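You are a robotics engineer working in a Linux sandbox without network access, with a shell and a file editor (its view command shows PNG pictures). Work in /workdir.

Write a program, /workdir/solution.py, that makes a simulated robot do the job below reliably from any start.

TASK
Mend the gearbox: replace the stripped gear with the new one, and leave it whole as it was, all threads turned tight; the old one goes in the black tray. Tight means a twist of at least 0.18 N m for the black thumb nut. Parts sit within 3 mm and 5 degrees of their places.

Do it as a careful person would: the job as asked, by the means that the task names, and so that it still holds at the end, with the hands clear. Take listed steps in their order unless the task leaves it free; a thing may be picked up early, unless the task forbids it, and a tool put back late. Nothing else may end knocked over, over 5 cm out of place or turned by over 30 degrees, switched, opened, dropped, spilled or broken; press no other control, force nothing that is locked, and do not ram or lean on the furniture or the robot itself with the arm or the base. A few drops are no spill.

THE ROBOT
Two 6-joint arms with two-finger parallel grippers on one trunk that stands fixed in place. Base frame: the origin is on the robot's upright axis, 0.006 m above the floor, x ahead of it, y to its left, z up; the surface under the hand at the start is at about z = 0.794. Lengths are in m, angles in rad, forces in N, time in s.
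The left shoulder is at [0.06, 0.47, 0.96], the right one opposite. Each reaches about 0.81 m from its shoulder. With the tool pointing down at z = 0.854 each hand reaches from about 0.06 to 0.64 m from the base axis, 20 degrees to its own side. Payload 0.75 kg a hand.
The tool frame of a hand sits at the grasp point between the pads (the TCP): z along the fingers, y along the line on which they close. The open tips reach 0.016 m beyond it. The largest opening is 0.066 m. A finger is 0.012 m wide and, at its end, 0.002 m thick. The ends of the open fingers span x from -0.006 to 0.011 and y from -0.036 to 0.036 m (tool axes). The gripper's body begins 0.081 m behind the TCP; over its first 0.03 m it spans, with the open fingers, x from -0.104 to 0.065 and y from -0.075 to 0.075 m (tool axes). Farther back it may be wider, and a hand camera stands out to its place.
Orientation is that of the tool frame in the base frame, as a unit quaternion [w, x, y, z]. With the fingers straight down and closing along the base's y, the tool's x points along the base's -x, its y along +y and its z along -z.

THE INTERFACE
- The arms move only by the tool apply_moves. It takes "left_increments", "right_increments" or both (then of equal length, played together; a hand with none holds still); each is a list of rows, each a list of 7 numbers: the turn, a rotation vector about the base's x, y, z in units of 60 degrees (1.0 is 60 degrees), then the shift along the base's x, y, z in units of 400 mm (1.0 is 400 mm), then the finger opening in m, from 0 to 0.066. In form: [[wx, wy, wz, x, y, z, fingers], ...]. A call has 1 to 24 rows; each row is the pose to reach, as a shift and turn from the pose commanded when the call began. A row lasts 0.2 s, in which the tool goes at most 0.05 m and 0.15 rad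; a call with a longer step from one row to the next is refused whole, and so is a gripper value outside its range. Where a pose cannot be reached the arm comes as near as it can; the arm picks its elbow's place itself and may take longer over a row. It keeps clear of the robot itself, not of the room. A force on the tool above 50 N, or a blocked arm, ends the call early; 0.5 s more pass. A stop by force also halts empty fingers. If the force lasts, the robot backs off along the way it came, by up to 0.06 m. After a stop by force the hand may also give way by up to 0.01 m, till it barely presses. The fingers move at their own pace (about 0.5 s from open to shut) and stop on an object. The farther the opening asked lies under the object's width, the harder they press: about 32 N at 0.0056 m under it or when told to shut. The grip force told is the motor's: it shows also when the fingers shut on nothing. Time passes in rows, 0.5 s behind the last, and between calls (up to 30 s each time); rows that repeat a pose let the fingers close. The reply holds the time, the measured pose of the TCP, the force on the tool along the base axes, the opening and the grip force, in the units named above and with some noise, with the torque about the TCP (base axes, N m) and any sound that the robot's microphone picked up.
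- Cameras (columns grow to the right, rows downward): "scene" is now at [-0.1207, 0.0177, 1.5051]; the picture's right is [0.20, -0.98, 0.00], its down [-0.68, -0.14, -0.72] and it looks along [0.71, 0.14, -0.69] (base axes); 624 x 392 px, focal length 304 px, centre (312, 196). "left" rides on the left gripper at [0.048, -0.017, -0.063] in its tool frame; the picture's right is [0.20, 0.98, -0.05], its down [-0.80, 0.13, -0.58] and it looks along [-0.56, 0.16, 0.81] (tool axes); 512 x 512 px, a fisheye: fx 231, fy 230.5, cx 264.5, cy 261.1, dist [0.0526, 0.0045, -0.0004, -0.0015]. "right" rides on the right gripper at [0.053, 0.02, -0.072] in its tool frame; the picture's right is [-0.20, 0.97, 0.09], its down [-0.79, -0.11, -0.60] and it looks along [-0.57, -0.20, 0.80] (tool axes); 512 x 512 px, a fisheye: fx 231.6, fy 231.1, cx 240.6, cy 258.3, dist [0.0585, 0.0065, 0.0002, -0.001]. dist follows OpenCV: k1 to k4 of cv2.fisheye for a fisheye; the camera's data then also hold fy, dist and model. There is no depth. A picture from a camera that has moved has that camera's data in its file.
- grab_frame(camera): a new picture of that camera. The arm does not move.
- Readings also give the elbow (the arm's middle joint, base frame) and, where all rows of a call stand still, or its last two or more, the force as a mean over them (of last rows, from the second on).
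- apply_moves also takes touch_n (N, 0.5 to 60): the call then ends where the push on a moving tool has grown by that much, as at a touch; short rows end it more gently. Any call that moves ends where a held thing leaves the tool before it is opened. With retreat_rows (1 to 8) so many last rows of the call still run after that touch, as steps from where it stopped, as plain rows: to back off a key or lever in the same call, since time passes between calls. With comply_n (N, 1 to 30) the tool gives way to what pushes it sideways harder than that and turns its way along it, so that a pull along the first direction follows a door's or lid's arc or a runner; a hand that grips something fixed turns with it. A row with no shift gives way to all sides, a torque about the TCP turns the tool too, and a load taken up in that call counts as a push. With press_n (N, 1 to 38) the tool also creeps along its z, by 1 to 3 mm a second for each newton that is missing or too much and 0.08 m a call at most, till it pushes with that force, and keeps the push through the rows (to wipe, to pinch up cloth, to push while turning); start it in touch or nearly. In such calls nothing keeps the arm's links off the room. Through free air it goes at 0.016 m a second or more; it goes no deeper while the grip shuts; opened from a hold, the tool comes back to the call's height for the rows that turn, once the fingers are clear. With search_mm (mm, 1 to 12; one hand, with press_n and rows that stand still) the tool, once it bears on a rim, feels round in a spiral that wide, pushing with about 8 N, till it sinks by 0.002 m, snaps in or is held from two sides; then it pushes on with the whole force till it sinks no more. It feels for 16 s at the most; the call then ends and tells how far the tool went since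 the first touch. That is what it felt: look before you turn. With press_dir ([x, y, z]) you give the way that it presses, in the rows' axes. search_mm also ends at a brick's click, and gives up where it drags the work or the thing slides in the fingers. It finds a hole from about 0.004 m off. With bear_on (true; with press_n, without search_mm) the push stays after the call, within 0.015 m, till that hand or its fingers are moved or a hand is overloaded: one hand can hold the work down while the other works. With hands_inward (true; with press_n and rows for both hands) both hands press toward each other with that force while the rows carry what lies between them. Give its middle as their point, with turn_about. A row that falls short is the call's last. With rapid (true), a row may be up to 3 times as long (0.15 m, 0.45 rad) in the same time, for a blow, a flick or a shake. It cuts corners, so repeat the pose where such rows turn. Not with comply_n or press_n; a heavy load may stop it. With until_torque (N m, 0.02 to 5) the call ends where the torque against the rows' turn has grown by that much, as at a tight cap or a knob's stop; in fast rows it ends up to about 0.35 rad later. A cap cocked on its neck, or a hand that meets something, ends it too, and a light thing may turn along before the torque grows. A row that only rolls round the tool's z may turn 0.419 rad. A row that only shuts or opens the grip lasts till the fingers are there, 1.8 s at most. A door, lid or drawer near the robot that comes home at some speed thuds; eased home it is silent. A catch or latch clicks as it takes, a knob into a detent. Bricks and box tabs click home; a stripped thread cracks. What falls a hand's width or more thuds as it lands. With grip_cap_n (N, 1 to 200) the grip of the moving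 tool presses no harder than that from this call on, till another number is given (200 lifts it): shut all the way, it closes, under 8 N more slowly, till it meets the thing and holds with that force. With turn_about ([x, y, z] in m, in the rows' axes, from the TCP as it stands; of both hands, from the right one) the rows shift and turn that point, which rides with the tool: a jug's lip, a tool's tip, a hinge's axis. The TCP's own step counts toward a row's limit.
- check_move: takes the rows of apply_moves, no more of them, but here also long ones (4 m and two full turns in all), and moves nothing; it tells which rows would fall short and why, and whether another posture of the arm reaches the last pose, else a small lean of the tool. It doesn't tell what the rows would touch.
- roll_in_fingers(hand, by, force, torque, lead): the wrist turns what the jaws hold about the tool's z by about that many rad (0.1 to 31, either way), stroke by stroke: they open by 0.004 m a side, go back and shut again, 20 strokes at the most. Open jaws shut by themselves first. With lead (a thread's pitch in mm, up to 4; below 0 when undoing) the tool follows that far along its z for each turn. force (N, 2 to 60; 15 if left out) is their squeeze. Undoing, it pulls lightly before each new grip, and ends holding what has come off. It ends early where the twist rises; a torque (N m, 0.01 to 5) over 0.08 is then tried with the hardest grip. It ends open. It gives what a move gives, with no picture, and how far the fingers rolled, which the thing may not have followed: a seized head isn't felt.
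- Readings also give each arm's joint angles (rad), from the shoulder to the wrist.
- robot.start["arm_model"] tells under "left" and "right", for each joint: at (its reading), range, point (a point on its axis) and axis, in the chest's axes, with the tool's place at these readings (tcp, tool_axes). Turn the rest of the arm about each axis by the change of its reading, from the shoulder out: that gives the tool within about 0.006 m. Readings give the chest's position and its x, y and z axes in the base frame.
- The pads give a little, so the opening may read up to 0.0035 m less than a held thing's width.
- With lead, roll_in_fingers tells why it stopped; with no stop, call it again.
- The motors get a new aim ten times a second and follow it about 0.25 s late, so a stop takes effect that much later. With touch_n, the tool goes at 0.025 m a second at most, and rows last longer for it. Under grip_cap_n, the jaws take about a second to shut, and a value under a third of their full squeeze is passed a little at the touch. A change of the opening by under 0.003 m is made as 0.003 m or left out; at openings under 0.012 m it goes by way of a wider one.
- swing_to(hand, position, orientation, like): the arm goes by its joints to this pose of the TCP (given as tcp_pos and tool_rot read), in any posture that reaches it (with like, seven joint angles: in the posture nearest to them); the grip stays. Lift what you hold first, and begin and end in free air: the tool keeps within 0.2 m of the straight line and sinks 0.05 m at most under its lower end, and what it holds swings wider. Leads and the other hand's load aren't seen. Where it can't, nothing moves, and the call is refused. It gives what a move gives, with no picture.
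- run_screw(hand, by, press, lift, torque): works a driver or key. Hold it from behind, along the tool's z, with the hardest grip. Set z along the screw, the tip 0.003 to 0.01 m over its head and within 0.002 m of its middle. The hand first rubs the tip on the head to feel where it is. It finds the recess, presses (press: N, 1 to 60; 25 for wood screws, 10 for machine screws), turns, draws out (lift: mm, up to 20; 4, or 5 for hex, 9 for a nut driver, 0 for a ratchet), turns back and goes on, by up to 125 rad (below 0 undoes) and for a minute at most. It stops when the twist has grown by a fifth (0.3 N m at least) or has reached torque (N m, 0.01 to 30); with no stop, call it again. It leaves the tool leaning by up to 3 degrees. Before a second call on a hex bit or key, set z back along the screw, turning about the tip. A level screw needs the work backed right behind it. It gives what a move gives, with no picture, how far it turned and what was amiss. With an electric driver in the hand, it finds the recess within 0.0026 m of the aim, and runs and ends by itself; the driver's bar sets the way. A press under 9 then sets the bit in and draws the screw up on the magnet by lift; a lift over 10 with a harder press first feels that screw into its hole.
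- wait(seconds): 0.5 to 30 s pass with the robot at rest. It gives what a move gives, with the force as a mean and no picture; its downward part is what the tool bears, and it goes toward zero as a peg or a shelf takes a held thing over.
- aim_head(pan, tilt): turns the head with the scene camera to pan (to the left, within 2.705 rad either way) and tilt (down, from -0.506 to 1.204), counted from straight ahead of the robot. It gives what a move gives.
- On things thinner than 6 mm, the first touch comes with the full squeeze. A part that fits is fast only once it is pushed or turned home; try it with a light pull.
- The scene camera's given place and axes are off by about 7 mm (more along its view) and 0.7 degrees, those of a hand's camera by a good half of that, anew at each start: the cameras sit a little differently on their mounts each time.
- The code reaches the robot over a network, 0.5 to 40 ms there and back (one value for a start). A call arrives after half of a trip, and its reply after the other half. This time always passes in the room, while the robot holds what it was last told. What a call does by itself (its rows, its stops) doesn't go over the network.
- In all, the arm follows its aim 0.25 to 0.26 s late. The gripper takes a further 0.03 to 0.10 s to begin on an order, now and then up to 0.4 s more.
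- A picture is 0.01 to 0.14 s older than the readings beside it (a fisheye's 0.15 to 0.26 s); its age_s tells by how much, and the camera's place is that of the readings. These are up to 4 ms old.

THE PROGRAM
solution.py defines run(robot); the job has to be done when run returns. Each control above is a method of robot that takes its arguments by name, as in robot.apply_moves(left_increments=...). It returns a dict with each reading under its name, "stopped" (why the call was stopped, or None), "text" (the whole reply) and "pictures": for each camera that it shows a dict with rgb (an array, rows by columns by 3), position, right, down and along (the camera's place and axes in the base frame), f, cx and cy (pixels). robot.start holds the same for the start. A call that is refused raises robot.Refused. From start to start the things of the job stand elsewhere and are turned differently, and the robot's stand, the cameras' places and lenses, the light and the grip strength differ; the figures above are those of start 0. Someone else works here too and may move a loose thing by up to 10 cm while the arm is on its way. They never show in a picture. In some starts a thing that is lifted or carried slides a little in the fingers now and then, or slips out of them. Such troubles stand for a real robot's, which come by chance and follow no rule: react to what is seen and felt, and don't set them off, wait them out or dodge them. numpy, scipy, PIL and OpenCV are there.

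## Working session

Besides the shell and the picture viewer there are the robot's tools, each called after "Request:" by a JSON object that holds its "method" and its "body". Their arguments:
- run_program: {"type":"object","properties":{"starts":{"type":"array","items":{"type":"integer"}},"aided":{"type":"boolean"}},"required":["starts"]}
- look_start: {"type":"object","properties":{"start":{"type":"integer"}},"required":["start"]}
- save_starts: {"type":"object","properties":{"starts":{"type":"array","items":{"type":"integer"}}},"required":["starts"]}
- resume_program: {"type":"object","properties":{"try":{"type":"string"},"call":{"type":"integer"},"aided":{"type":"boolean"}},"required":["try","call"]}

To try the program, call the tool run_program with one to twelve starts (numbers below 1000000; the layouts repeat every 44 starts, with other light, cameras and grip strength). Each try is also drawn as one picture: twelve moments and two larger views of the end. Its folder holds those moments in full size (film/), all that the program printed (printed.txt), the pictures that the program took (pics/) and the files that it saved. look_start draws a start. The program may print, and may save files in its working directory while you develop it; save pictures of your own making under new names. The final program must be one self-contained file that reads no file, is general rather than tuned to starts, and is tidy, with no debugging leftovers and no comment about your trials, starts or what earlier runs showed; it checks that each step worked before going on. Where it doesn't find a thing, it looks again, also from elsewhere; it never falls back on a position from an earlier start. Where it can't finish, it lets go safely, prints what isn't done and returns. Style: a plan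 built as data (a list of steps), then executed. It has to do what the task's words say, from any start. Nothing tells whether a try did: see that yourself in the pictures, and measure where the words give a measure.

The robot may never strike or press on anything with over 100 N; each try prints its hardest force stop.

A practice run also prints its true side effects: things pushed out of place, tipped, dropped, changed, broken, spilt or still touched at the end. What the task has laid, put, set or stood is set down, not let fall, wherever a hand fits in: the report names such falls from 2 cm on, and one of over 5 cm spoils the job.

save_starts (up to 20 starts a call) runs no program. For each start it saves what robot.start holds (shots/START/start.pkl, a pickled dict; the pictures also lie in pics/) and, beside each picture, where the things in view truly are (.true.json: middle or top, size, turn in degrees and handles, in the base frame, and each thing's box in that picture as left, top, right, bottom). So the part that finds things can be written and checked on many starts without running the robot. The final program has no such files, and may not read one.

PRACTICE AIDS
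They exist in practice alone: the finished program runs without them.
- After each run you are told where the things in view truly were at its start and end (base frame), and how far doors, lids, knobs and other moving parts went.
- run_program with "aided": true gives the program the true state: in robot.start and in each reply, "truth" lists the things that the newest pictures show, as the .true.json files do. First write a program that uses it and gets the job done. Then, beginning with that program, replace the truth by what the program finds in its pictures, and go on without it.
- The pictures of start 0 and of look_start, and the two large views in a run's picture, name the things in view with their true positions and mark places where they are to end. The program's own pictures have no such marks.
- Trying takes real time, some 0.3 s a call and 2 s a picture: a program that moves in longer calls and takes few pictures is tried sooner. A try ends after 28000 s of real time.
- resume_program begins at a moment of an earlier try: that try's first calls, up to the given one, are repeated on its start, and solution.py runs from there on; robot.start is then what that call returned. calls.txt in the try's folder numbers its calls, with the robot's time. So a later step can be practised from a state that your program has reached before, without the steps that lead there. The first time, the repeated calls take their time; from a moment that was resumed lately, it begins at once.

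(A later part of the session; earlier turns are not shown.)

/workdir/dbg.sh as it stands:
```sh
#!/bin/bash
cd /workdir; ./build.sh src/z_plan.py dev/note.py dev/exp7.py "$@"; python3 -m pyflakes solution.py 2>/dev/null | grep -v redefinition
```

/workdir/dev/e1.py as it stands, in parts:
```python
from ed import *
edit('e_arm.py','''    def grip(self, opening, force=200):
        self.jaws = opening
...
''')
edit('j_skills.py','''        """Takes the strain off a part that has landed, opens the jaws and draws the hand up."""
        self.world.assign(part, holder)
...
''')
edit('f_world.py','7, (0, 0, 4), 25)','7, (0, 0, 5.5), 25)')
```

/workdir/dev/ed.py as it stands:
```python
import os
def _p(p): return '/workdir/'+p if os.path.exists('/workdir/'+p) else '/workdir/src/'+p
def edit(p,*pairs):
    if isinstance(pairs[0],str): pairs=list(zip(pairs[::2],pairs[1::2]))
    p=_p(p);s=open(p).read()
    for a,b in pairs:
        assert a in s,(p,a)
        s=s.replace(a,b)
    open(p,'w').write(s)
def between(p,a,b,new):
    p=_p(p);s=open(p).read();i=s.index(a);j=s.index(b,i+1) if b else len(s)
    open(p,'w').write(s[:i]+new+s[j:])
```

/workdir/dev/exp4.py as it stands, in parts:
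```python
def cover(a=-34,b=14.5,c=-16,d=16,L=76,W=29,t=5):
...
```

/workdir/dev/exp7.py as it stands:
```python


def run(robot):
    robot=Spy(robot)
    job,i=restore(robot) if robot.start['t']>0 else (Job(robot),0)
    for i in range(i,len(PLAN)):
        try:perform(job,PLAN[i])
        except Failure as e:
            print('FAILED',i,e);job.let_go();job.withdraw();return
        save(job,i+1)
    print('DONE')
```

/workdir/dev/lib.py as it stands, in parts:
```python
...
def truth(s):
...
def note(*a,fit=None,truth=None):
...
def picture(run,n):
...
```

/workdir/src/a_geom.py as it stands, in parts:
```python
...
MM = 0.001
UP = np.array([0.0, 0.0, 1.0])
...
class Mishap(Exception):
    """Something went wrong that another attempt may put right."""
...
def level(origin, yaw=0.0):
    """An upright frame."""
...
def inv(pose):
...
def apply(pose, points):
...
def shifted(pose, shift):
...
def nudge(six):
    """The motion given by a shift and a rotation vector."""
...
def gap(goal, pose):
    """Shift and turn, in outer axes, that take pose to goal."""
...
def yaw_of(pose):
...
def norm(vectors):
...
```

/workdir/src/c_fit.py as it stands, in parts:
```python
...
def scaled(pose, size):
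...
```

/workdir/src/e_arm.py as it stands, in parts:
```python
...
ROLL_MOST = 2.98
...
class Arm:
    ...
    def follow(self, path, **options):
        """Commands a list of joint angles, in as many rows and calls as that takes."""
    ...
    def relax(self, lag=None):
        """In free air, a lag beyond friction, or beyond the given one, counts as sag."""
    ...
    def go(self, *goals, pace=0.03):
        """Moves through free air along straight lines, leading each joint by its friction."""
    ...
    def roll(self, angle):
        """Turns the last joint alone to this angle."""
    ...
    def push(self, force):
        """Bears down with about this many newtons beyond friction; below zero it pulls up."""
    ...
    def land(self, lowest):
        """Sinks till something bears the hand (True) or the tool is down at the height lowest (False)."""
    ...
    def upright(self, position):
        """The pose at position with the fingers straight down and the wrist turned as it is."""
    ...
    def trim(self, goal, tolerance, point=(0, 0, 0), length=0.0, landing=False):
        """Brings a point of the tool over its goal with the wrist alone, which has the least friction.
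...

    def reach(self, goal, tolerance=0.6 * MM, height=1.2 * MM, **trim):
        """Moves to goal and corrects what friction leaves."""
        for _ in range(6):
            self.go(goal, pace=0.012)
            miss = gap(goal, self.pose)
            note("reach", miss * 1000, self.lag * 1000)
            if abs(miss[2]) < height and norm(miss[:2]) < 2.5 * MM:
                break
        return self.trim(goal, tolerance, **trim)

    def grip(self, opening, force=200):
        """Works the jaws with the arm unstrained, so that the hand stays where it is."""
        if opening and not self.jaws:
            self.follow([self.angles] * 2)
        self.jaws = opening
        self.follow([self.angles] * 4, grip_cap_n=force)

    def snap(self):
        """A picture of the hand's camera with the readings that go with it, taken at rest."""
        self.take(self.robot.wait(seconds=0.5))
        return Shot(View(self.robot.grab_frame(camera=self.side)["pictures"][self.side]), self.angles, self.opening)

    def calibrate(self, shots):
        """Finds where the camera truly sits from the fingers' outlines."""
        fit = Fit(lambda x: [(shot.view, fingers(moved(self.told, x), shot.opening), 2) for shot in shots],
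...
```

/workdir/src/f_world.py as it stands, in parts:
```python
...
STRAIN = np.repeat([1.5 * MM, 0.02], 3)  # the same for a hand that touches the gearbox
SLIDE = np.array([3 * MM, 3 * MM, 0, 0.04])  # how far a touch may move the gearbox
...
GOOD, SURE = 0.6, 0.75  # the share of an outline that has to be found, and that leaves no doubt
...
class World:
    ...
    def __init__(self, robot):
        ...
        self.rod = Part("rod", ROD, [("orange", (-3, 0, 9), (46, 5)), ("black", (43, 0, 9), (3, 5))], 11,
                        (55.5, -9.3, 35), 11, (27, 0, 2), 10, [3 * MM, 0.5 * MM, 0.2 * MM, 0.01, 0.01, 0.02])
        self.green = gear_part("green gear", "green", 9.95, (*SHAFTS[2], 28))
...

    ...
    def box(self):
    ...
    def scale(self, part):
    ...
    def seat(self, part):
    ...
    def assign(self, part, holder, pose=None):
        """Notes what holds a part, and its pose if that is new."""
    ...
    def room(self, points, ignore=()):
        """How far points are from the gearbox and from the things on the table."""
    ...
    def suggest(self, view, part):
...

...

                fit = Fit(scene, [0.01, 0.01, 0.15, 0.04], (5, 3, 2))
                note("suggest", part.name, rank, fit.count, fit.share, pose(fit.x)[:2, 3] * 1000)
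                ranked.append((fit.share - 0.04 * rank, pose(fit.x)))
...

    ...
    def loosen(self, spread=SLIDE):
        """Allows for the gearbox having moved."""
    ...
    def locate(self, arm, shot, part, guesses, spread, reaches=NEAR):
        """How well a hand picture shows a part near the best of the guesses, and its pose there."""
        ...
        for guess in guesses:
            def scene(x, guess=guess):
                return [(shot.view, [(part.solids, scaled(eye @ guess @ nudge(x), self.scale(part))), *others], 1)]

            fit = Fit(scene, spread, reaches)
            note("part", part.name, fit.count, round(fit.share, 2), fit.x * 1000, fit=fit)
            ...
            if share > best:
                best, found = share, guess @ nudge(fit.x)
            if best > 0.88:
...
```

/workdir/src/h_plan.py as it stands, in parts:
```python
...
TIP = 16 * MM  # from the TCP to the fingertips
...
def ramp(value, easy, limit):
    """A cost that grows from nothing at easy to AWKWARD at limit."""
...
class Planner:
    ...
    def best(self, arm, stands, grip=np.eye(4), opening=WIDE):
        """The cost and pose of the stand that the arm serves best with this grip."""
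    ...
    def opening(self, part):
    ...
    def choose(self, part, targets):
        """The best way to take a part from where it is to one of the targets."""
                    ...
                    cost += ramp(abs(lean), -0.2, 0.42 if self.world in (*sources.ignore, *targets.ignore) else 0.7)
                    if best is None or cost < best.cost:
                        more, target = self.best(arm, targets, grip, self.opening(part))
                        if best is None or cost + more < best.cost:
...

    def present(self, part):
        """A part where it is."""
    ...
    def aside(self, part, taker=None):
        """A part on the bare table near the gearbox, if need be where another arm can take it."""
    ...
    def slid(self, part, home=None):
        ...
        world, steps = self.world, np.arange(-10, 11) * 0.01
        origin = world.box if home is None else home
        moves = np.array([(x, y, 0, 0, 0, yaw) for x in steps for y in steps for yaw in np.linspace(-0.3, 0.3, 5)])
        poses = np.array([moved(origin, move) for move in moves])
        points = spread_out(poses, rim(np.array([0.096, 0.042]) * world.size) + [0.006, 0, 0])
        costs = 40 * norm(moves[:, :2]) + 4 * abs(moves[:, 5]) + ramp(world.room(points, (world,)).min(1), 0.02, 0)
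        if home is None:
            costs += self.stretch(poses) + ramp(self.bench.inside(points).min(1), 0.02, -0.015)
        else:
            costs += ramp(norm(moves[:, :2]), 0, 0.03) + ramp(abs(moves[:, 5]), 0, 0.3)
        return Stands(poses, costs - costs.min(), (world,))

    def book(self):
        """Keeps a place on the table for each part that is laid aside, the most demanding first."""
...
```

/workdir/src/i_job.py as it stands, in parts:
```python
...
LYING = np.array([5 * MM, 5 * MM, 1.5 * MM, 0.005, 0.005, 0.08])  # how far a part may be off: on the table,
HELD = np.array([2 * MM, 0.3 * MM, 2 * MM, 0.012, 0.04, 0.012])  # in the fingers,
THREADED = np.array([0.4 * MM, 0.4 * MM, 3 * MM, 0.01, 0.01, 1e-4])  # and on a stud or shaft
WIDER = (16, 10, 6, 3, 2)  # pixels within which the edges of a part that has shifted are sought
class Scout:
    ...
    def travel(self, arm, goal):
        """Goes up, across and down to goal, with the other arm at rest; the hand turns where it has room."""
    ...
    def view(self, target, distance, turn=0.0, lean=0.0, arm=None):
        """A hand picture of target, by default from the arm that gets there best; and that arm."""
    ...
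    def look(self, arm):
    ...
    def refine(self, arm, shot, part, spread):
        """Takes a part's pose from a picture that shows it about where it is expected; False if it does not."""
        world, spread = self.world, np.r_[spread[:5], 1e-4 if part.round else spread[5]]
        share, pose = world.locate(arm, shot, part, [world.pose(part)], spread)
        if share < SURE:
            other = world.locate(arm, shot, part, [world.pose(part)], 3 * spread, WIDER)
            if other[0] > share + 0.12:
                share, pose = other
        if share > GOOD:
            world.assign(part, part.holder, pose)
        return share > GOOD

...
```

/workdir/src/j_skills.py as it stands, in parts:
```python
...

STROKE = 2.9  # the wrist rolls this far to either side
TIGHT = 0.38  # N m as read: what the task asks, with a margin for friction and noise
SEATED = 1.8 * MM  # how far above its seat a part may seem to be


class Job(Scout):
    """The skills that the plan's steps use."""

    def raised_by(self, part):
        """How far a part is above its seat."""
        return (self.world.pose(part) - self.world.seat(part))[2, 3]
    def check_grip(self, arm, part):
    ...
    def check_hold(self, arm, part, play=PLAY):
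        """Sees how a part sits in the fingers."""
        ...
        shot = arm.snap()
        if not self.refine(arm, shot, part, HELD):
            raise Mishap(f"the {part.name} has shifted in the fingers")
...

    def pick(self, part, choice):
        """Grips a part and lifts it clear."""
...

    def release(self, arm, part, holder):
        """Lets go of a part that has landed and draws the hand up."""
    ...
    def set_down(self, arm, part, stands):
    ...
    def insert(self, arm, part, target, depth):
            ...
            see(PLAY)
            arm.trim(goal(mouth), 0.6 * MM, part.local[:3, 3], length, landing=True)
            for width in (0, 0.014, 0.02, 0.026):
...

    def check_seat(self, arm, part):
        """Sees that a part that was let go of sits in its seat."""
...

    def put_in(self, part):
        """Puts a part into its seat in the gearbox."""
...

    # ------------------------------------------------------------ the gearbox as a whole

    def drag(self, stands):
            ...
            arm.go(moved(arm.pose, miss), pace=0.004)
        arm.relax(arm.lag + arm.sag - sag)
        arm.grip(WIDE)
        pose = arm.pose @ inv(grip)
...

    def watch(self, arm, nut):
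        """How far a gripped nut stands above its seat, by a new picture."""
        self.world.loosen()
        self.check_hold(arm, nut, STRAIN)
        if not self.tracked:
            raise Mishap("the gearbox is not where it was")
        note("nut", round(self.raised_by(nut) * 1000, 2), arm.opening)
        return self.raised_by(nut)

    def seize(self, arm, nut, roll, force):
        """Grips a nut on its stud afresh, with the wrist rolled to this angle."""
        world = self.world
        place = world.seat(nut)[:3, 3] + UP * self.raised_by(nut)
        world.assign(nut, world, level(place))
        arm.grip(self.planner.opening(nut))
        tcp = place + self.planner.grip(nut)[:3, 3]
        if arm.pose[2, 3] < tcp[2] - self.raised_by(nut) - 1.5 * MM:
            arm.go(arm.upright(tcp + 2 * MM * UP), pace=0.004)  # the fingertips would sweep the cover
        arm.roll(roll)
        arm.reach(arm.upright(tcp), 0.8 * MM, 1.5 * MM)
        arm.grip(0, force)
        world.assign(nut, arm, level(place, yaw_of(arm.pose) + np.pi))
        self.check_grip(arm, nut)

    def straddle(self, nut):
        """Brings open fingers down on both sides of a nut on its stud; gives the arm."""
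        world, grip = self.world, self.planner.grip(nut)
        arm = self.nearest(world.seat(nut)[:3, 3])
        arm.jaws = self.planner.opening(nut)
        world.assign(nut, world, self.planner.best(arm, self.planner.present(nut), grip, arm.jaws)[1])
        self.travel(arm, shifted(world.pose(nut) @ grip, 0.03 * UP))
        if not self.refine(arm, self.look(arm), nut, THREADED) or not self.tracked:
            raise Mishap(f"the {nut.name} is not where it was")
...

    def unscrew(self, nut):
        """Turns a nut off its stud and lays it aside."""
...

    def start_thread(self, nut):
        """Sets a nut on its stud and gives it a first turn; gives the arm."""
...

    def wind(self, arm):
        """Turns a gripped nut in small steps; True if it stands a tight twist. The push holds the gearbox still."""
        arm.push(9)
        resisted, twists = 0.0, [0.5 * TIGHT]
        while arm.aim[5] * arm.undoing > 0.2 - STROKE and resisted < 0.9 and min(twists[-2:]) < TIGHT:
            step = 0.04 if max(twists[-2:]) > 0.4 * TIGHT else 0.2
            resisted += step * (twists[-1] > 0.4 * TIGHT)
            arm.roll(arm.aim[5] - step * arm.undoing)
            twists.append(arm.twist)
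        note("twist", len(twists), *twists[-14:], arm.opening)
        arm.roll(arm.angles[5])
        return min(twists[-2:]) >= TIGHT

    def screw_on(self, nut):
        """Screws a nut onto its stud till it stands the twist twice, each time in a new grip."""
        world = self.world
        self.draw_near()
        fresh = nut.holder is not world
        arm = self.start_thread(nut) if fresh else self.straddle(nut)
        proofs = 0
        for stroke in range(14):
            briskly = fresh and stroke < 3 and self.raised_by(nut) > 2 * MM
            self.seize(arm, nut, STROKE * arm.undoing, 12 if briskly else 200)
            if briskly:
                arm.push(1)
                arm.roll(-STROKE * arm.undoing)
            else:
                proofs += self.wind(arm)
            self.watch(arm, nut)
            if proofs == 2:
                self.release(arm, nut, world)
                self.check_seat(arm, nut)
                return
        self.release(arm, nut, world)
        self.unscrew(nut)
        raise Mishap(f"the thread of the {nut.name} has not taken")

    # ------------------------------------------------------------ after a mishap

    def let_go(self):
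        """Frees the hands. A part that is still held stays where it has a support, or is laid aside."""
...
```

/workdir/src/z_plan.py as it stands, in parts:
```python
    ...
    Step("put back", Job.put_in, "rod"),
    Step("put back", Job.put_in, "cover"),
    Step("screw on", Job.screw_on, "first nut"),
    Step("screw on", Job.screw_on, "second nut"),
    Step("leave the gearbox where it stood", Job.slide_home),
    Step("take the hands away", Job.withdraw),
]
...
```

View /workdir/dev/m.png

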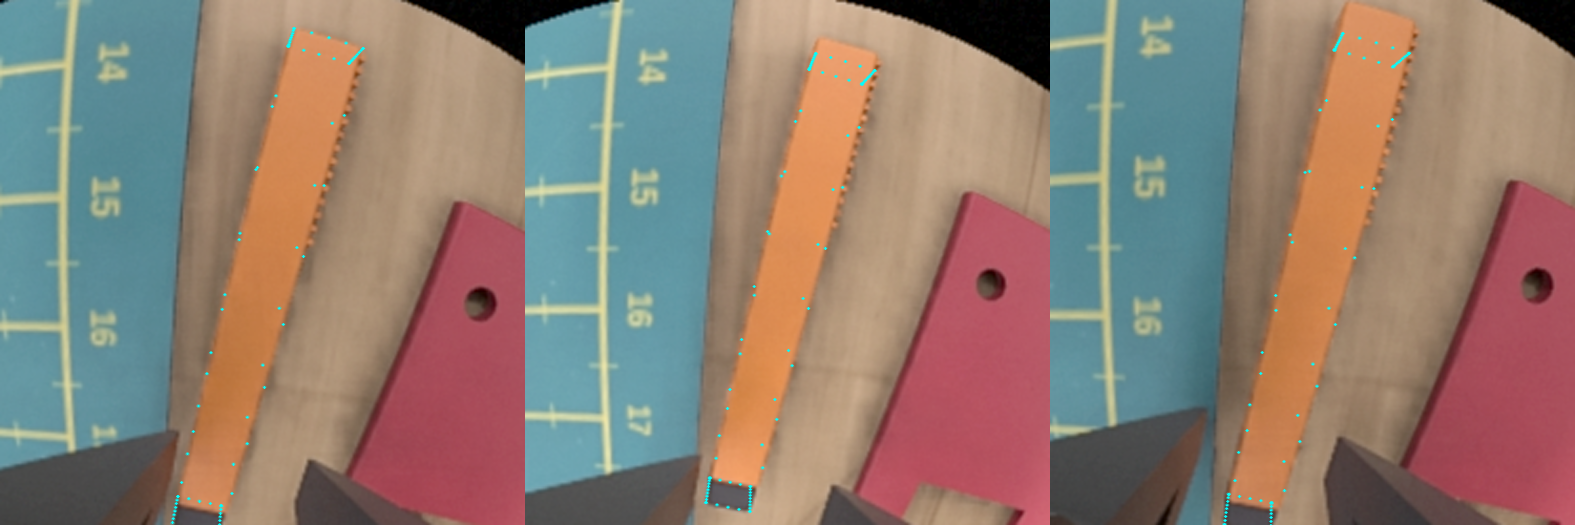

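```bash
cd /workdir/dev; cat > e2.py <<'EOF'
from ed import *
between('e_arm.py','    def reach(self','    def grip(','''    def reach(self, goal, tolerance=0.6 * MM, height=1.2 * MM, **trim):
        """Moves to goal and corrects what friction leaves; False if something is in the way."""
        sags, places = [], []
        for _ in range(6):
            sags.append(self.sag)
            self.go(goal, pace=0.012)
            miss = gap(goal, self.pose)
            note("reach", miss * 1000, self.lag * 1000)
            if abs(miss[2]) < height and norm(miss[:2]) < 2.5 * MM:
                break
            places.append(miss[:3])
            if len(places) > 2 and np.ptp(norm(np.array(places[-3:]))) < 0.1 * norm(miss[:3]) > 0.3 * MM:
                self.ease(sags[-3])
                note("blocked")
                return False
        self.trim(goal, tolerance, **trim)
        return True

    def ease(self, sag):
        """Stops pressing: what was counted as sag since it had this value was an obstacle."""
        self.relax(self.lag + self.sag - sag)
        self.follow([self.angles] * 2)

''')
edit('f_world.py','''            def scene(x, guess=guess):
                return [(shot.view, [(part.solids, scaled(eye @ guess @ nudge(x), self.scale(part))), *others], 1)]

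''','''            def pose(x, guess=guess):
                return guess @ level(part.grip) @ nudge(x) @ level(-part.grip)

            def scene(x):
                return [(shot.view, [(part.solids, scaled(eye @ pose(x), self.scale(part))), *others], 1)]

''','share, guess @ nudge(fit.x)','share, pose(fit.x)','11, (27, 0, 2), 10,','11, (27, 0, 3), 10,')
between('i_job.py','        share, pose = world.locate(arm, shot, part, [world.pose(part)], spread)\n','        if share > GOOD:\n            world.assign(part, part.holder','''        share, pose = world.locate(arm, shot, part, [world.pose(part)], spread)
        for wider, doubt, gain in ((spread, 0.97, 0.015), (3 * spread + np.repeat([MM, 0], 3), SURE, 0.12)):
            if share < doubt:
                other = world.locate(arm, shot, part, [world.pose(part)], wider, WIDER)
                if other[0] > share + gain:
                    share, pose = other
''')
edit('h_plan.py','''                    if best is None or cost < best.cost:
''','''                    cost += 0.5 * turn * (part is self.world.rod)  # the fingers would hide its long end
                    if best is None or cost < best.cost:
''','''        origin = world.box if home is None else home
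''','''        origin = world.box if home is None else level((*home[:2, 3], world.table), yaw_of(home))
''','''        costs = 40 * norm(moves[:, :2]) + 4 * abs(moves[:, 5]) + ramp(world.room(points, (world,)).min(1), 0.02, 0)
''','''        costs = 40 * norm((poses - world.box)[:, :2, 3]) + 4 * abs(moves[:, 5])
        costs += ramp(world.room(points, (world,)).min(1), 0.02, 0)
''','''ramp(norm(moves[:, :2]), 0, 0.03) +''','''ramp(norm(moves[:, :2]), 0.012, 0.03) +''')
between('j_skills.py','STROKE = 2.9','class Job','''STROKE = 2.9  # the wrist rolls this far to either side
TIGHT = 0.18  # N m
FRICTION, LOOSE, FIRM = 0.03, 0.14, 0.36  # twists as read: of the wrist alone, at most of a loose nut, and ample
SEATED = 1.8 * MM  # how far above its seat a held part may seem to be


''')
edit('j_skills.py','if not self.refine(arm, shot, part, HELD):','if not self.refine(arm, shot, part, PIVOTING if part is self.world.rod else HELD):')
edit('i_job.py','''THREADED = np''','''PIVOTING = HELD * [0.3, 1, 0.2, 1, 1, 1]  # in the fingers if it is long and held by one end,
THREADED = np''')
between('j_skills.py','    def pick(self','    def release(','''    def sight(self, arm, part):
        """Sees just where a part lies or sits."""
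        seated = part.holder is self.world
        seen = self.refine(arm, self.look(arm), part, (part.slack or THREADED) if seated else LYING)
        if not seen or seated and not self.tracked:
            raise Mishap(f"the {part.name} is not where it was")

    def grasp(self, part, choice):
        """Brings the fingers down round a part, looking as they go, and shuts them."""
        world, arm = self.world, choice.arm
        world.assign(part, part.holder, choice.source)
        top, length = (part.height - part.grip[2]) * world.size, 0 if part.round else 0.03

        def goal(height):
            return shifted(world.pose(part) @ choice.grip, UP * height)

        arm.jaws = self.planner.opening(part)
        self.travel(arm, goal(top + 0.03))
        self.sight(arm, part)
        arm.reach(goal(top + 5 * MM), 1.5 * MM, 3 * MM, length=length)
        self.sight(arm, part)
        if part.holder is world or part.grip[2] > 0:
            arm.reach(goal(0), MM, length=length)
        else:
            arm.reach(goal(2 * MM - part.grip[2]), MM, 2 * MM, length=length)
            arm.land(goal(-4 * MM)[2, 3])
        arm.grip(0, 25)

    def pick(self, part, choice):
        """Grips a part and lifts it clear."""
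        world, arm = self.world, choice.arm
        seated = part.holder is world
        self.grasp(part, choice)
        world.assign(part, arm)
        world.loosen(SLIDE * seated)
        self.check_hold(arm, part, STRAIN)
        low = arm.pose
        arm.go(shifted(low, UP * (part.free * world.size * seated + 8 * MM)), pace=0.004)
        world.loosen(SLIDE * seated)
        self.check_hold(arm, part)
        if seated and not self.tracked:
            arm.go(low, pace=0.004)
            raise Mishap(f"the gearbox moved with the {part.name}")

''')
edit('j_skills.py','arm.trim(goal(mouth), 0.6 * MM,','arm.trim(goal(0.55 * mouth if part is world.rod else mouth), 0.6 * MM,')
between('j_skills.py','    def check_seat(self','    def put_in(','''    def check_seat(self, arm, part, height=2 * MM):
        """Sees that a part that was let go of sits in its seat, at most this far above it."""
        world, part.local = self.world, part.seat.copy()
        world.loosen()
        if not self.refine(arm, self.look(arm), part, np.maximum(part.slack or 0, THREADED)):
            raise Mishap(f"the {part.name} is not to be seen in its seat")
        miss = gap(part.local, part.seat)
        note("seated", part.name, miss * 1000)
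        miss[0] *= 0.25 if part is world.rod else 1  # it can still be slid along
        if not self.tracked or norm(miss[:3]) > 2.5 * MM or miss[2] > height or norm(miss[3:]) > 0.07:
            raise Mishap(f"the {part.name} does not sit well")

''')
edit('j_skills.py','''    # ------------------------------------------------------------ the gearbox as a whole
''','''    def align(self, rod):
        """Slides the rod along its guide, by its outer end, till it is as far out as it was."""
        world = self.world
        arm = self.view(apply(world.seat(rod), (0.02, 0, 0)), 0.13)[0]

        def short():
            return world.box[:3, 0] * (rod.seat - rod.local)[0, 3] * world.size

        for _ in range(5):
            self.sight(arm, rod)
            note("align", rod.local[:3, 3] * 1000)
            if norm(short()) < 1.6 * MM:
                return
            choice = self.planner.choose(rod, self.planner.present(rod))
            arm = choice.arm
            self.grasp(rod, choice._replace(grip=shifted(choice.grip, (0.012, 0, 0))))
            self.check_grip(arm, rod)
            goal = shifted(arm.pose, short())
            world.assign(rod, arm)
            arm.reach(goal, 0.8 * MM, 3 * MM)
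            self.release(arm, rod, world)
            self.check_seat(arm, rod)
        raise Mishap(f"the {rod.name} does not slide to its place")

    # ------------------------------------------------------------ the gearbox as a whole
''','''        arm.relax(arm.lag + arm.sag - sag)
''','''        arm.ease(sag)
''')
between('j_skills.py','    def watch(self','    def straddle(','''    def watch(self, arm, nut):
        """How far a gripped nut stands above its seat, by a new picture."""
        world, before = self.world, self.world.box
        world.loosen()
        self.check_hold(arm, nut, STRAIN)
        if not self.tracked or abs(gap(world.box, before)[5]) > 0.1:
            self.weight = min(self.weight + 2, 7)
            raise Mishap(f"the gearbox moved with the {nut.name}")
        note("nut", round(self.raised_by(nut) * 1000, 2), arm.opening, self.leeway(arm, nut) * 1000)
        return self.raised_by(nut)

    def leeway(self, arm, nut):
        """How far the fingertips are above the cover."""
        return (arm.pose - self.world.seat(nut))[2, 3] - TIP

    def seize(self, arm, nut, roll, force):
        """Grips a nut on its stud afresh, with the wrist rolled to this angle."""
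        world = self.world
        place = world.seat(nut)[:3, 3] + UP * np.clip(self.raised_by(nut), 0, nut.free * world.size + MM)
        tcp = place + self.planner.grip(nut)[:3, 3]
        world.assign(nut, world, level(place))
        arm.grip(self.planner.opening(nut) + 4 * MM)
        if self.leeway(arm, nut) < 3.5 * MM or norm(arm.pose[:2, 3] - tcp[:2]) > 3 * MM:
            arm.go(shifted(arm.pose, 0.015 * UP), arm.upright(tcp + 0.012 * UP), pace=0.008)
        arm.roll(roll)
        if not arm.reach(arm.upright(tcp), 0.8 * MM, 1.5 * MM):
            raise Mishap(f"the fingers do not get round the {nut.name}")
        arm.grip(0, force)
        world.assign(nut, arm, level(place, yaw_of(arm.pose) + np.pi))
        self.check_grip(arm, nut)

''')
between('j_skills.py','    def unscrew(self','    def start_thread(','''    def crack(self, arm, nut):
        """Begins to undo a gripped nut in small steps; True if it then turns freely."""
        arm.push(self.weight)
        for _ in range(4):
            arm.roll(arm.aim[5] + 0.17 * arm.undoing)
            twist = arm.twist
            self.watch(arm, nut)
            note("crack", twist, arm.twist)
            if min(twist, arm.twist) > -LOOSE:
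                arm.push(0)
                return True
        return False

    def unscrew(self, nut):
        """Turns a nut off its stud and lays it aside."""
        world = self.world
        if nut.holder is not world:
            return
        self.draw_near()
        self.planner.book()
        arm = self.straddle(nut)
        top, loose = nut.free * world.size, False
        for stroke in range(18):
            self.seize(arm, nut, -STROKE * arm.undoing, 15 if loose else 200)
            loose = loose or self.crack(arm, nut)
            if not loose:
                continue
            arm.roll(STROKE * arm.undoing)
            if self.watch(arm, nut) > top - 2 * MM or stroke > 8:
                arm.push(-1)
                if self.watch(arm, nut) > top + MM:
                    break
        else:
            raise Mishap(f"the {nut.name} does not come off")
        arm.grip(0, 25)
        arm.go(shifted(arm.pose, 0.01 * UP), pace=0.005)
        self.check_hold(arm, nut)
        self.set_down(arm, nut, self.planner.aside(nut))

''')
between('j_skills.py','    def wind(self','    # ------------------------------------------------------------ after a mishap','''    def wind(self, arm):
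        """Turns a gripped nut on in steps, small ones once it resists; gives the greatest twist that it stood."""
        arm.push(self.weight)
        resisted, twists = 0.0, [0.0, 0.0]
        while arm.aim[5] * arm.undoing > 0.3 - ROLL_MOST and resisted < 0.44 and np.mean(twists[-3:]) < FIRM:
            resists = max(twists[-2:]) > LOOSE
            step = 0.05 if resists or len(twists) < 4 else 0.25
            resisted = (resisted + step) * resists
            arm.roll(arm.aim[5] - step * arm.undoing)
            twists.append(arm.twist)
        note("twist", len(twists), *twists[-14:], arm.opening)
        arm.roll(arm.angles[5])
        return np.convolve(twists, np.ones(3) / 3).max() - FRICTION

    def screw_on(self, nut):
        """Screws a nut onto its stud till it has stood more than a tight twist in at least two grips."""
        world = self.world
        self.draw_near()
        fresh = nut.holder is not world
        arm = self.start_thread(nut) if fresh else self.straddle(nut)
        proof = 0.0
        for stroke in range(15):
            briskly = fresh and stroke < 3 and self.raised_by(nut) > 2 * MM
            self.seize(arm, nut, STROKE * arm.undoing, 18 if briskly else 200)
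            if briskly:
                arm.push(1)
                arm.roll(-STROKE * arm.undoing)
            twist = 0.0 if briskly else self.wind(arm)
            if self.watch(arm, nut) < SEATED and self.leeway(arm, nut) > 1.5 * MM:
                proof += np.clip((twist - TIGHT) / 0.08, 0, 1)
            if proof >= 2:
                break
        self.release(arm, nut, world)
        if self.raised_by(nut) > 4 * MM:
            self.unscrew(nut)
            raise Mishap(f"the thread of the {nut.name} has not taken")
        self.check_seat(arm, nut, 1.3 * MM)
        if proof < 2:
            raise Mishap(f"the {nut.name} does not get tight")

''')
edit('j_skills.py','''    """The skills that the plan's steps use."""
''','''    """The skills that the plan's steps use."""

    weight = 1.0  # the push on a nut that keeps the gearbox from turning along; it grows if need be
''')
edit('z_plan.py','''    Step("put back", Job.put_in, "cover"),
''','''    Step("align", Job.align, "rod"),
    Step("put back", Job.put_in, "cover"),
''','''    Step("take the hands away"''','''    Step("align", Job.align, "rod"),
    Step("take the hands away"''')
EOF
python3 e2.py; cat > zz.py <<'EOF'
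from lib import *
o=[]
for s in range(44):
    T=truth(s)
    try:
        g=T['gearbox'];B=level(g['centre'],np.radians(g['yaw']));r=apply(inv(B),T['orange pusher rod']['centre']);
        if s==0:print(g,T['orange pusher rod'])
        k=max(g['size'])/.18 if 'size' in g else 1
        o.append(round(r[0]/k*1000,1))
    except KeyError as e: pass
print(o,np.mean(o),np.std(o))
EOF
python3 zz.py; cd ..; ./dbg.sh
```

```text
{'name': 'gearbox', 'centre': [0.46, 0.079, 0.824], 'size': [0.179, 0.084, 0.059], 'yaw': -105.0, 'tilt': 0, 'foot_top_z': [0.794, 0.853], 'box': [329, 176, 455, 245]} {'name': 'orange pusher rod', 'centre': [0.437, 0.028, 0.834], 'size': [0.093, 0.01, 0.011], 'yaw': -105.0, 'tilt': 0, 'foot_top_z': [0.829, 0.84], 'box': [332, 204, 402, 224]}
[np.float64(55.5), np.float64(54.9), np.float64(56.0), np.float64(55.5), np.float64(55.0), np.float64(55.8), np.float64(55.9), np.float64(55.9), np.float64(54.9), np.float64(56.0), np.float64(55.6), np.float64(54.5), np.float64(55.6), np.float64(55.5), np.float64(55.5), np.float64(56.3), np.float64(55.5), np.float64(55.2), np.float64(54.9), np.float64(55.4), np.float64(55.4), np.float64(56.0), np.float64(55.0), np.float64(55.3), np.float64(56.1), np.float64(55.5), np.float64(54.6), np.float64(55.4), np.float64(55.3), np.float64(54.9), np.float64(54.5), np.float64(55.0), np.float64(55.6), np.float64(55.7), np.float64(55.1), np.float64(55.3), np.float64(55.2), np.float64(55.8), np.float64(55.3), np.float64(56.0), np.float64(56.3), np.float64(56.3), np.float64(55.3), np.float64(55.4)] 55.44772727272729 0.4599845038712202
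```

```bash
cd /workdir; sed -i 's/till it is as far out as it was/till it is in its place/' src/j_skills.py; ./dbg.sh
```

```text
(no output)
```

Request:
{"method": "run_program", "body": {"starts": [35,22,7,0,4,6], "aided": true}}

```text
start 35: the program ran to its end; ended at 1960 s after 1644 calls; force stops 0; side effects: none; picture: runs/022_start35/film.png
truly, at the start (base frame, m): gearbox middle [0.343, 0.007, 0.824], turned -117.0 degrees; blue gear middle [0.366, 0.04, 0.817], turned -117.0 degrees; new gear middle [0.341, 0.168, 0.806], turned -140.0 degrees; green gear middle [0.34, -0.012, 0.832], turned -117.0 degrees; orange pusher rod middle [0.308, -0.04, 0.835], turned -117.0 degrees; red gearbox cover middle [0.343, 0.007, 0.845], turned -117.0 degrees; black thumb nut middle [0.355, 0.076, 0.855], turned 117.0 degrees; black thumb nut middle [0.332, -0.058, 0.855], turned -117.0 degrees; stripped gear middle [0.353, 0.014, 0.824], turned -117.0 degrees; black tray top [0.34, -0.169, 0.797], turned -87.0 degrees; black tray middle [0.34, -0.169, 0.804], turned -87.0 degrees; white spares tray middle [0.343, 0.19, 0.797], turned -98.0 degrees; gearbox leaflet middle [0.354, 0.508, 0.925], turned -84.0 degrees; dart magazine middle [0.659, -0.131, 0.807], turned -92.0 degrees
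truly, at the end (base frame, m): gearbox middle [0.322, 0.018, 0.824], turned -114.0 degrees; blue gear middle [0.344, 0.052, 0.817], turned -114.0 degrees; new gear middle [0.332, 0.025, 0.824], turned -20.0 degrees; green gear middle [0.32, -0.002, 0.832], turned -115.0 degrees; orange pusher rod middle [0.29, -0.031, 0.835], turned -114.0 degrees; red gearbox cover middle [0.323, 0.018, 0.845], turned -114.0 degrees; black thumb nut middle [0.331, 0.087, 0.855], turned 92.0 degrees; black thumb nut middle [0.315, -0.047, 0.855], turned -107.0 degrees; stripped gear middle [0.332, -0.17, 0.806], turned -131.0 degrees; black tray top [0.34, -0.169, 0.797], turned -87.0 degrees; gearbox leaflet middle [0.354, 0.508, 0.925], turned -84.0 degrees
truly, parts that move: charge current dial turns from 0 (shut) to 250 (open) degrees: 203.1 at the start, 203.1 to 203.1 on the way, 203.1 at the end; upper feed lip turns from 0 (shut) to 10 (open) degrees: -0 at the start, -0 to -0 on the way, -0 at the end; magazine follower slides from 0 (shut) to 69 (open) mm: -0 at the start, -0 to -0 on the way, -0 at the end; left flywheel turns from 0 (shut) to 360 (open) degrees: 0 at the start, 0 to 0 on the way, 0 at the end; rev button slides from 0 (shut) to 2 (open) mm: -0 at the start, -0 to -0 on the way, -0 at the end; charger start button slides from 0 (shut) to 2 (open) mm: -0 at the start, -0 to -0 on the way, -0 at the end; right flywheel turns from 0 (shut) to 360 (open) degrees: 0 at the start, 0 to 0 on the way, 0 at the end
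put in the new gear: the new gear does not go into its seat
put in the new gear: the new gear does not go into its seat
put in the new gear: the new gear does not go into its seat
DONE

start 22: the program ran to its end; ended at 1065 s after 901 calls; force stops 0; side effects: none; picture: runs/022_start22/film.png
truly, at the start (base frame, m): gearbox middle [0.44, 0.049, 0.825], turned -83.0 degrees; blue gear middle [0.442, 0.085, 0.819], turned -83.0 degrees; new gear middle [0.461, -0.141, 0.81], turned 157.0 degrees; green gear middle [0.448, 0.033, 0.832], turned -83.0 degrees; orange pusher rod middle [0.438, -0.003, 0.835], turned -83.0 degrees; red gearbox cover middle [0.44, 0.049, 0.844], turned -83.0 degrees; black thumb nut middle [0.416, 0.106, 0.852], turned -83.0 degrees; black thumb nut middle [0.465, -0.004, 0.853], turned -45.0 degrees; stripped gear middle [0.445, 0.059, 0.825], turned -83.0 degrees; black tray top [0.387, 0.27, 0.801], turned -79.0 degrees; white spares tray middle [0.458, -0.158, 0.802], turned -75.0 degrees; black tray middle [0.387, 0.27, 0.809], turned -79.0 degrees; dart magazine middle [0.708, -0.084, 0.812], turned -96.0 degrees
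truly, at the end (base frame, m): gearbox middle [0.379, 0.004, 0.825], turned -84.0 degrees; blue gear middle [0.381, 0.04, 0.819], turned -84.0 degrees; new gear middle [0.384, 0.014, 0.825], turned -165.0 degrees; green gear middle [0.387, -0.012, 0.832], turned 84.0 degrees; orange pusher rod middle [0.376, -0.049, 0.835], turned -84.0 degrees; red gearbox cover middle [0.483, 0.111, 0.8], turned -75.0 degrees; black thumb nut middle [0.375, 0.155, 0.804], turned -69.0 degrees; black thumb nut middle [0.349, -0.151, 0.804], turned -42.0 degrees; stripped gear middle [0.384, 0.275, 0.81], turned -35.0 degrees; black tray top [0.388, 0.27, 0.801], turned -79.0 degrees; gearbox leaflet middle [0.438, 0.631, 0.93], turned -95.0 degrees; black tray middle [0.388, 0.27, 0.809], turned -79.0 degrees
truly, parts that move: charge current dial turns from 0 (shut) to 250 (open) degrees: 50 at the start, 50 to 50 on the way, 50 at the end; magazine follower slides from 0 (shut) to 69 (open) mm: -0 at the start, -0 to -0 on the way, -0 at the end; upper feed lip turns from 0 (shut) to 10 (open) degrees: -0 at the start, -0 to -0 on the way, -0 at the end; charger start button slides from 0 (shut) to 2 (open) mm: -0 at the start, -0 to -0 on the way, -0 at the end; left flywheel turns from 0 (shut) to 360 (open) degrees: 0 at the start, 0 to 0 on the way, 0 at the end; right flywheel turns from 0 (shut) to 360 (open) degrees: 0 at the start, 0 to 0 on the way, 0 at the end; rev button slides from 0 (shut) to 2 (open) mm: -0 at the start, -0 to -0 on the way, -0 at the end
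put back the cover: the gearbox is not where it was
put back the cover: the gearbox is not where it was
put back the cover: the gearbox is not where it was
put back the cover: the gearbox is not where it was
put back the cover: the gearbox is not where it was
put back the cover: the gearbox is not where it was
FAILED 11 it went wrong 6 times

start 7: the program ran to its end; ended at 1399 s after 1215 calls; force stops 0; side effects: none; picture: runs/022_start7/film.png
truly, at the start (base frame, m): gearbox middle [0.459, 0.083, 0.83], turned -75.0 degrees; new gear middle [0.553, 0.281, 0.815], turned 89.0 degrees; green gear middle [0.469, 0.068, 0.837], turned -75.0 degrees; orange pusher rod middle [0.464, 0.031, 0.84], turned -75.0 degrees; red gearbox cover middle [0.459, 0.083, 0.848], turned -75.0 degrees; black thumb nut middle [0.427, 0.135, 0.858], turned 83.0 degrees; black thumb nut middle [0.491, 0.033, 0.859], turned 124.0 degrees; stripped gear middle [0.462, 0.093, 0.83], turned -75.0 degrees; black tray top [0.525, -0.14, 0.806], turned -102.0 degrees; black tray middle [0.525, -0.14, 0.814], turned -102.0 degrees; white spares tray middle [0.544, 0.281, 0.807], turned -97.0 degrees
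truly, at the end (base frame, m): gearbox middle [0.449, 0.1, 0.83], turned -76.0 degrees; blue gear middle [0.446, 0.136, 0.824], turned -74.0 degrees; new gear middle [0.452, 0.111, 0.83], turned 29.0 degrees; green gear middle [0.459, 0.085, 0.837], turned -47.0 degrees; orange pusher rod middle [0.453, 0.048, 0.84], turned -77.0 degrees; red gearbox cover middle [0.449, 0.1, 0.848], turned -76.0 degrees; black thumb nut middle [0.417, 0.153, 0.857], turned -2.0 degrees; black thumb nut middle [0.48, 0.051, 0.857], turned 8.0 degrees; stripped gear middle [0.522, -0.143, 0.815], turned -67.0 degrees; black tray top [0.525, -0.14, 0.806], turned -102.0 degrees
truly, parts that move: upper feed lip turns from 0 (shut) to 10 (open) degrees: -0 at the start, -0 to -0 on the way, -0 at the end; magazine follower slides from 0 (shut) to 63 (open) mm: -0 at the start, -0 to -0 on the way, -0 at the end; charge current dial turns from 0 (shut) to 250 (open) degrees: 90.3 at the start, 90.3 to 90.3 on the way, 90.3 at the end; charger start button slides from 0 (shut) to 2 (open) mm: -0 at the start, -0 to -0 on the way, -0 at the end; left flywheel turns from 0 (shut) to 360 (open) degrees: 0 at the start, 0 to 0 on the way, 0 at the end; right flywheel turns from 0 (shut) to 360 (open) degrees: 0 at the start, 0 to 0 on the way, 0 at the end; rev button slides from 0 (shut) to 2 (open) mm: -0 at the start, -0 to -0 on the way, -0 at the end; battery type switch slides from 0 (shut) to 6 (open) mm: 0 at the start, 0 to 0 on the way, 0 at the end
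take off the cover: the gearbox moved with the cover
DONE

start 0: the program ran to its end; ended at 1562 s after 1301 calls; force stops 0; side effects: none; picture: runs/022_start0/film.png
truly, at the start (base frame, m): gearbox middle [0.46, 0.079, 0.824], turned -105.0 degrees; blue gear middle [0.476, 0.114, 0.817], turned -105.0 degrees; new gear middle [0.475, -0.113, 0.807], turned -91.0 degrees; orange pusher rod middle [0.437, 0.028, 0.834], turned -105.0 degrees; red gearbox cover middle [0.46, 0.079, 0.843], turned -105.0 degrees; black thumb nut middle [0.459, 0.146, 0.853], turned -105.0 degrees; black thumb nut middle [0.463, 0.017, 0.853], turned 89.0 degrees; stripped gear middle [0.469, 0.087, 0.824], turned -105.0 degrees; black tray top [0.426, 0.271, 0.798], turned -84.0 degrees; white spares tray middle [0.464, -0.129, 0.799], turned -96.0 degrees; black tray middle [0.426, 0.271, 0.806], turned -84.0 degrees
truly, at the end (base frame, m): gearbox middle [0.443, 0.094, 0.824], turned -104.0 degrees; blue gear middle [0.458, 0.129, 0.817], turned -105.0 degrees; new gear middle [0.451, 0.103, 0.824], turned 110.0 degrees; green gear middle [0.445, 0.075, 0.831], turned -105.0 degrees; orange pusher rod middle [0.42, 0.042, 0.834], turned -105.0 degrees; red gearbox cover middle [0.444, 0.094, 0.843], turned -104.0 degrees; black thumb nut middle [0.44, 0.16, 0.853], turned 43.0 degrees; black thumb nut middle [0.447, 0.032, 0.853], turned -16.0 degrees; stripped gear middle [0.425, 0.272, 0.807], turned 11.0 degrees; black tray top [0.426, 0.271, 0.798], turned -84.0 degrees; gearbox leaflet middle [0.48, 0.578, 0.927], turned -93.0 degrees
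truly, parts that move: charge current dial turns from 0 (shut) to 250 (open) degrees: 71.3 at the start, 71.3 to 71.3 on the way, 71.3 at the end; magazine follower slides from 0 (shut) to 64 (open) mm: -0 at the start, -0 to -0 on the way, -0 at the end; charger start button slides from 0 (shut) to 2 (open) mm: -0 at the start, -0 to -0 on the way, -0 at the end; left flywheel turns from 0 (shut) to 360 (open) degrees: 0 at the start, 0 to 0 on the way, 0 at the end; upper feed lip turns from 0 (shut) to 10 (open) degrees: -0 at the start, -0 to -0 on the way, -0 at the end; rev button slides from 0 (shut) to 2 (open) mm: -0 at the start, -0 to -0 on the way, -0 at the end; right flywheel turns from 0 (shut) to 360 (open) degrees: 0 at the start, 0 to 0 on the way, 0 at the end
take out the rod: the rod has shifted in the fingers
put in the new gear: the new gear is not where it was
DONE

start 4: the program ran to its end; ended at 783 s after 524 calls; force stops 0; side effects: none; picture: runs/022_start4/film.png
truly, at the start (base frame, m): gearbox middle [0.33, 0.029, 0.823], turned -78.0 degrees; blue gear middle [0.328, 0.066, 0.817], turned -78.0 degrees; new gear middle [0.4, 0.247, 0.808], turned -50.0 degrees; green gear middle [0.339, 0.014, 0.83], turned -78.0 degrees; orange pusher rod middle [0.332, -0.024, 0.834], turned -78.0 degrees; red gearbox cover middle [0.33, 0.029, 0.842], turned -78.0 degrees; black thumb nut middle [0.299, 0.085, 0.853], turned 175.0 degrees; black thumb nut middle [0.359, -0.023, 0.853], turned 139.0 degrees; stripped gear middle [0.333, 0.04, 0.824], turned -78.0 degrees; black tray top [0.455, -0.104, 0.801], turned 170.0 degrees; white spares tray middle [0.387, 0.252, 0.8], turned -78.0 degrees; black tray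 middle [0.455, -0.104, 0.809], turned 170.0 degrees; gearbox leaflet middle [0.333, 0.532, 0.928], turned -87.0 degrees; charge current dial middle [0.634, 0.21, 0.83], turned to 178.9 degrees (shut 0.0, open 250.0); dart magazine middle [0.615, -0.089, 0.809], turned -94.0 degrees
truly, at the end (base frame, m): gearbox middle [0.325, 0.021, 0.823], turned -80.0 degrees; blue gear middle [0.324, 0.058, 0.817], turned -80.0 degrees; new gear middle [0.4, 0.247, 0.808], turned -50.0 degrees; green gear middle [0.291, 0.166, 0.804], turned -64.0 degrees; orange pusher rod middle [0.304, -0.254, 0.8], turned -31.0 degrees; red gearbox cover middle [0.316, -0.166, 0.798], turned -30.0 degrees; black thumb nut middle [0.418, 0.072, 0.802], turned 179.0 degrees; black thumb nut middle [0.415, -0.251, 0.802], turned 130.0 degrees; stripped gear middle [0.454, -0.105, 0.81], turned 170.0 degrees; black tray top [0.455, -0.104, 0.801], turned 170.0 degrees; gearbox leaflet middle [0.333, 0.532, 0.928], turned -87.0 degrees; white spares tray middle [0.387, 0.252, 0.8], turned -78.0 degrees
truly, parts that move: charge current dial turns from 0 (shut) to 250 (open) degrees: 178.9 at the start, 178.9 to 178.9 on the way, 178.9 at the end; upper feed lip turns from 0 (shut) to 10 (open) degrees: -0 at the start, -0 to -0 on the way, -0 at the end; charger start button slides from 0 (shut) to 2 (open) mm: -0 at the start, -0 to -0 on the way, -0 at the end; magazine follower slides from 0 (shut) to 65 (open) mm: -0 at the start, -0 to -0 on the way, -0 at the end; left flywheel turns from 0 (shut) to 360 (open) degrees: 0 at the start, 0 to 0 on the way, 0 at the end; lower feed lip turns from 0 (shut) to 10 (open) degrees: -0 at the start, -0 to -0 on the way, -0 at the end; right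 flywheel turns from 0 (shut) to 360 (open) degrees: 0 at the start, 0 to 0 on the way, 0 at the end; discharger start button slides from 0 (shut) to 2 (open) mm: -0 at the start, -0 to -0 on the way, -0 at the end
put in the new gear: the new gear is not where it was
put in the new gear: the new gear is not where it was
put in the new gear: the new gear is not where it was
put in the new gear: the new gear is not where it was
put in the new gear: the new gear is not where it was
put in the new gear: the new gear is not where it was
FAILED 7 it went wrong 6 times

start 6: the program ran to its end; ended at 967 s after 674 calls; force stops 0; side effects: none; picture: runs/022_start6/film.png
truly, at the start (base frame, m): gearbox middle [0.41, 0.192, 0.836], turned -102.0 degrees; blue gear middle [0.424, 0.231, 0.829], turned -102.0 degrees; new gear middle [0.421, 0.355, 0.818], turned 140.0 degrees; green gear middle [0.412, 0.171, 0.844], turned -102.0 degrees; orange pusher rod middle [0.387, 0.135, 0.848], turned -102.0 degrees; red gearbox cover middle [0.41, 0.192, 0.858], turned -102.0 degrees; black thumb nut middle [0.404, 0.264, 0.868], turned -102.0 degrees; black thumb nut middle [0.416, 0.124, 0.87], turned 123.0 degrees; stripped gear middle [0.418, 0.201, 0.836], turned -102.0 degrees; black tray top [0.409, -0.051, 0.808], turned -76.0 degrees; black tray middle [0.409, -0.051, 0.816], turned -76.0 degrees; white spares tray middle [0.424, 0.366, 0.809], turned -84.0 degrees; gearbox leaflet middle [0.367, 0.653, 0.937], turned -86.0 degrees; yellow pack main plug middle [0.636, 0.507, 0.811], turned 74.0 degrees; charge current dial middle [0.691, 0.345, 0.839], turned to 245.0 degrees (shut 0.0, open 250.0); dart magazine middle [0.685,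 0.046, 0.817], turned -92.0 degrees
truly, at the end (base frame, m): gearbox middle [0.407, 0.19, 0.836], turned -101.0 degrees; blue gear middle [0.422, 0.228, 0.829], turned -101.0 degrees; new gear middle [0.421, 0.355, 0.818], turned 140.0 degrees; green gear middle [0.425, 0.059, 0.814], turned -74.0 degrees; orange pusher rod middle [0.317, 0.346, 0.81], turned -75.0 degrees; red gearbox cover middle [0.513, 0.121, 0.809], turned 91.0 degrees; black thumb nut middle [0.319, 0.249, 0.812], turned -80.0 degrees; black thumb nut middle [0.315, 0.48, 0.815], turned -172.0 degrees; stripped gear middle [0.398, -0.044, 0.818], turned -63.0 degrees; black tray top [0.409, -0.051, 0.808], turned -76.0 degrees; gearbox leaflet middle [0.367, 0.653, 0.937], turned -86.0 degrees; white spares tray middle [0.424, 0.366, 0.809], turned -84.0 degrees
truly, parts that move: charge current dial turns from 0 (shut) to 250 (open) degrees: 245 at the start, 245 to 245 on the way, 245 at the end; left flywheel turns from 0 (shut) to 360 (open) degrees: 0 at the start, 0 to 0 on the way, 0 at the end; right flywheel turns from 0 (shut) to 360 (open) degrees: 0 at the start, 0 to 0 on the way, 0 at the end; upper feed lip turns from 0 (shut) to 10 (open) degrees: -0 at the start, -0 to -0 on the way, -0 at the end; charger start button slides from 0 (shut) to 2 (open) mm: -0 at the start, -0 to -0 on the way, -0 at the end; magazine follower slides from 0 (shut) to 62 (open) mm: -0 at the start, -0 to -0 on the way, -0 at the end; rev button slides from 0 (shut) to 2 (open) mm: -0 at the start, -0 to -0 on the way, -0 at the end; discharger start button slides from 0 (shut) to 2 (open) mm: -0 at the start, -0 to -0 on the way, -0 at the end
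unscrew the second nut: the fingers do not hold the second nut
take off the cover: the gearbox moved with the cover
discard the stripped gear: the stripped gear has shifted in the fingers
put in the new gear: the new gear is not where it was
put in the new gear: the new gear is not where it was
put in the new gear: the new gear is not where it was
put in the new gear: the new gear is not where it was
put in the new gear: the new gear is not where it was
put in the new gear: the new gear is not where it was
FAILED 7 it went wrong 6 times
```

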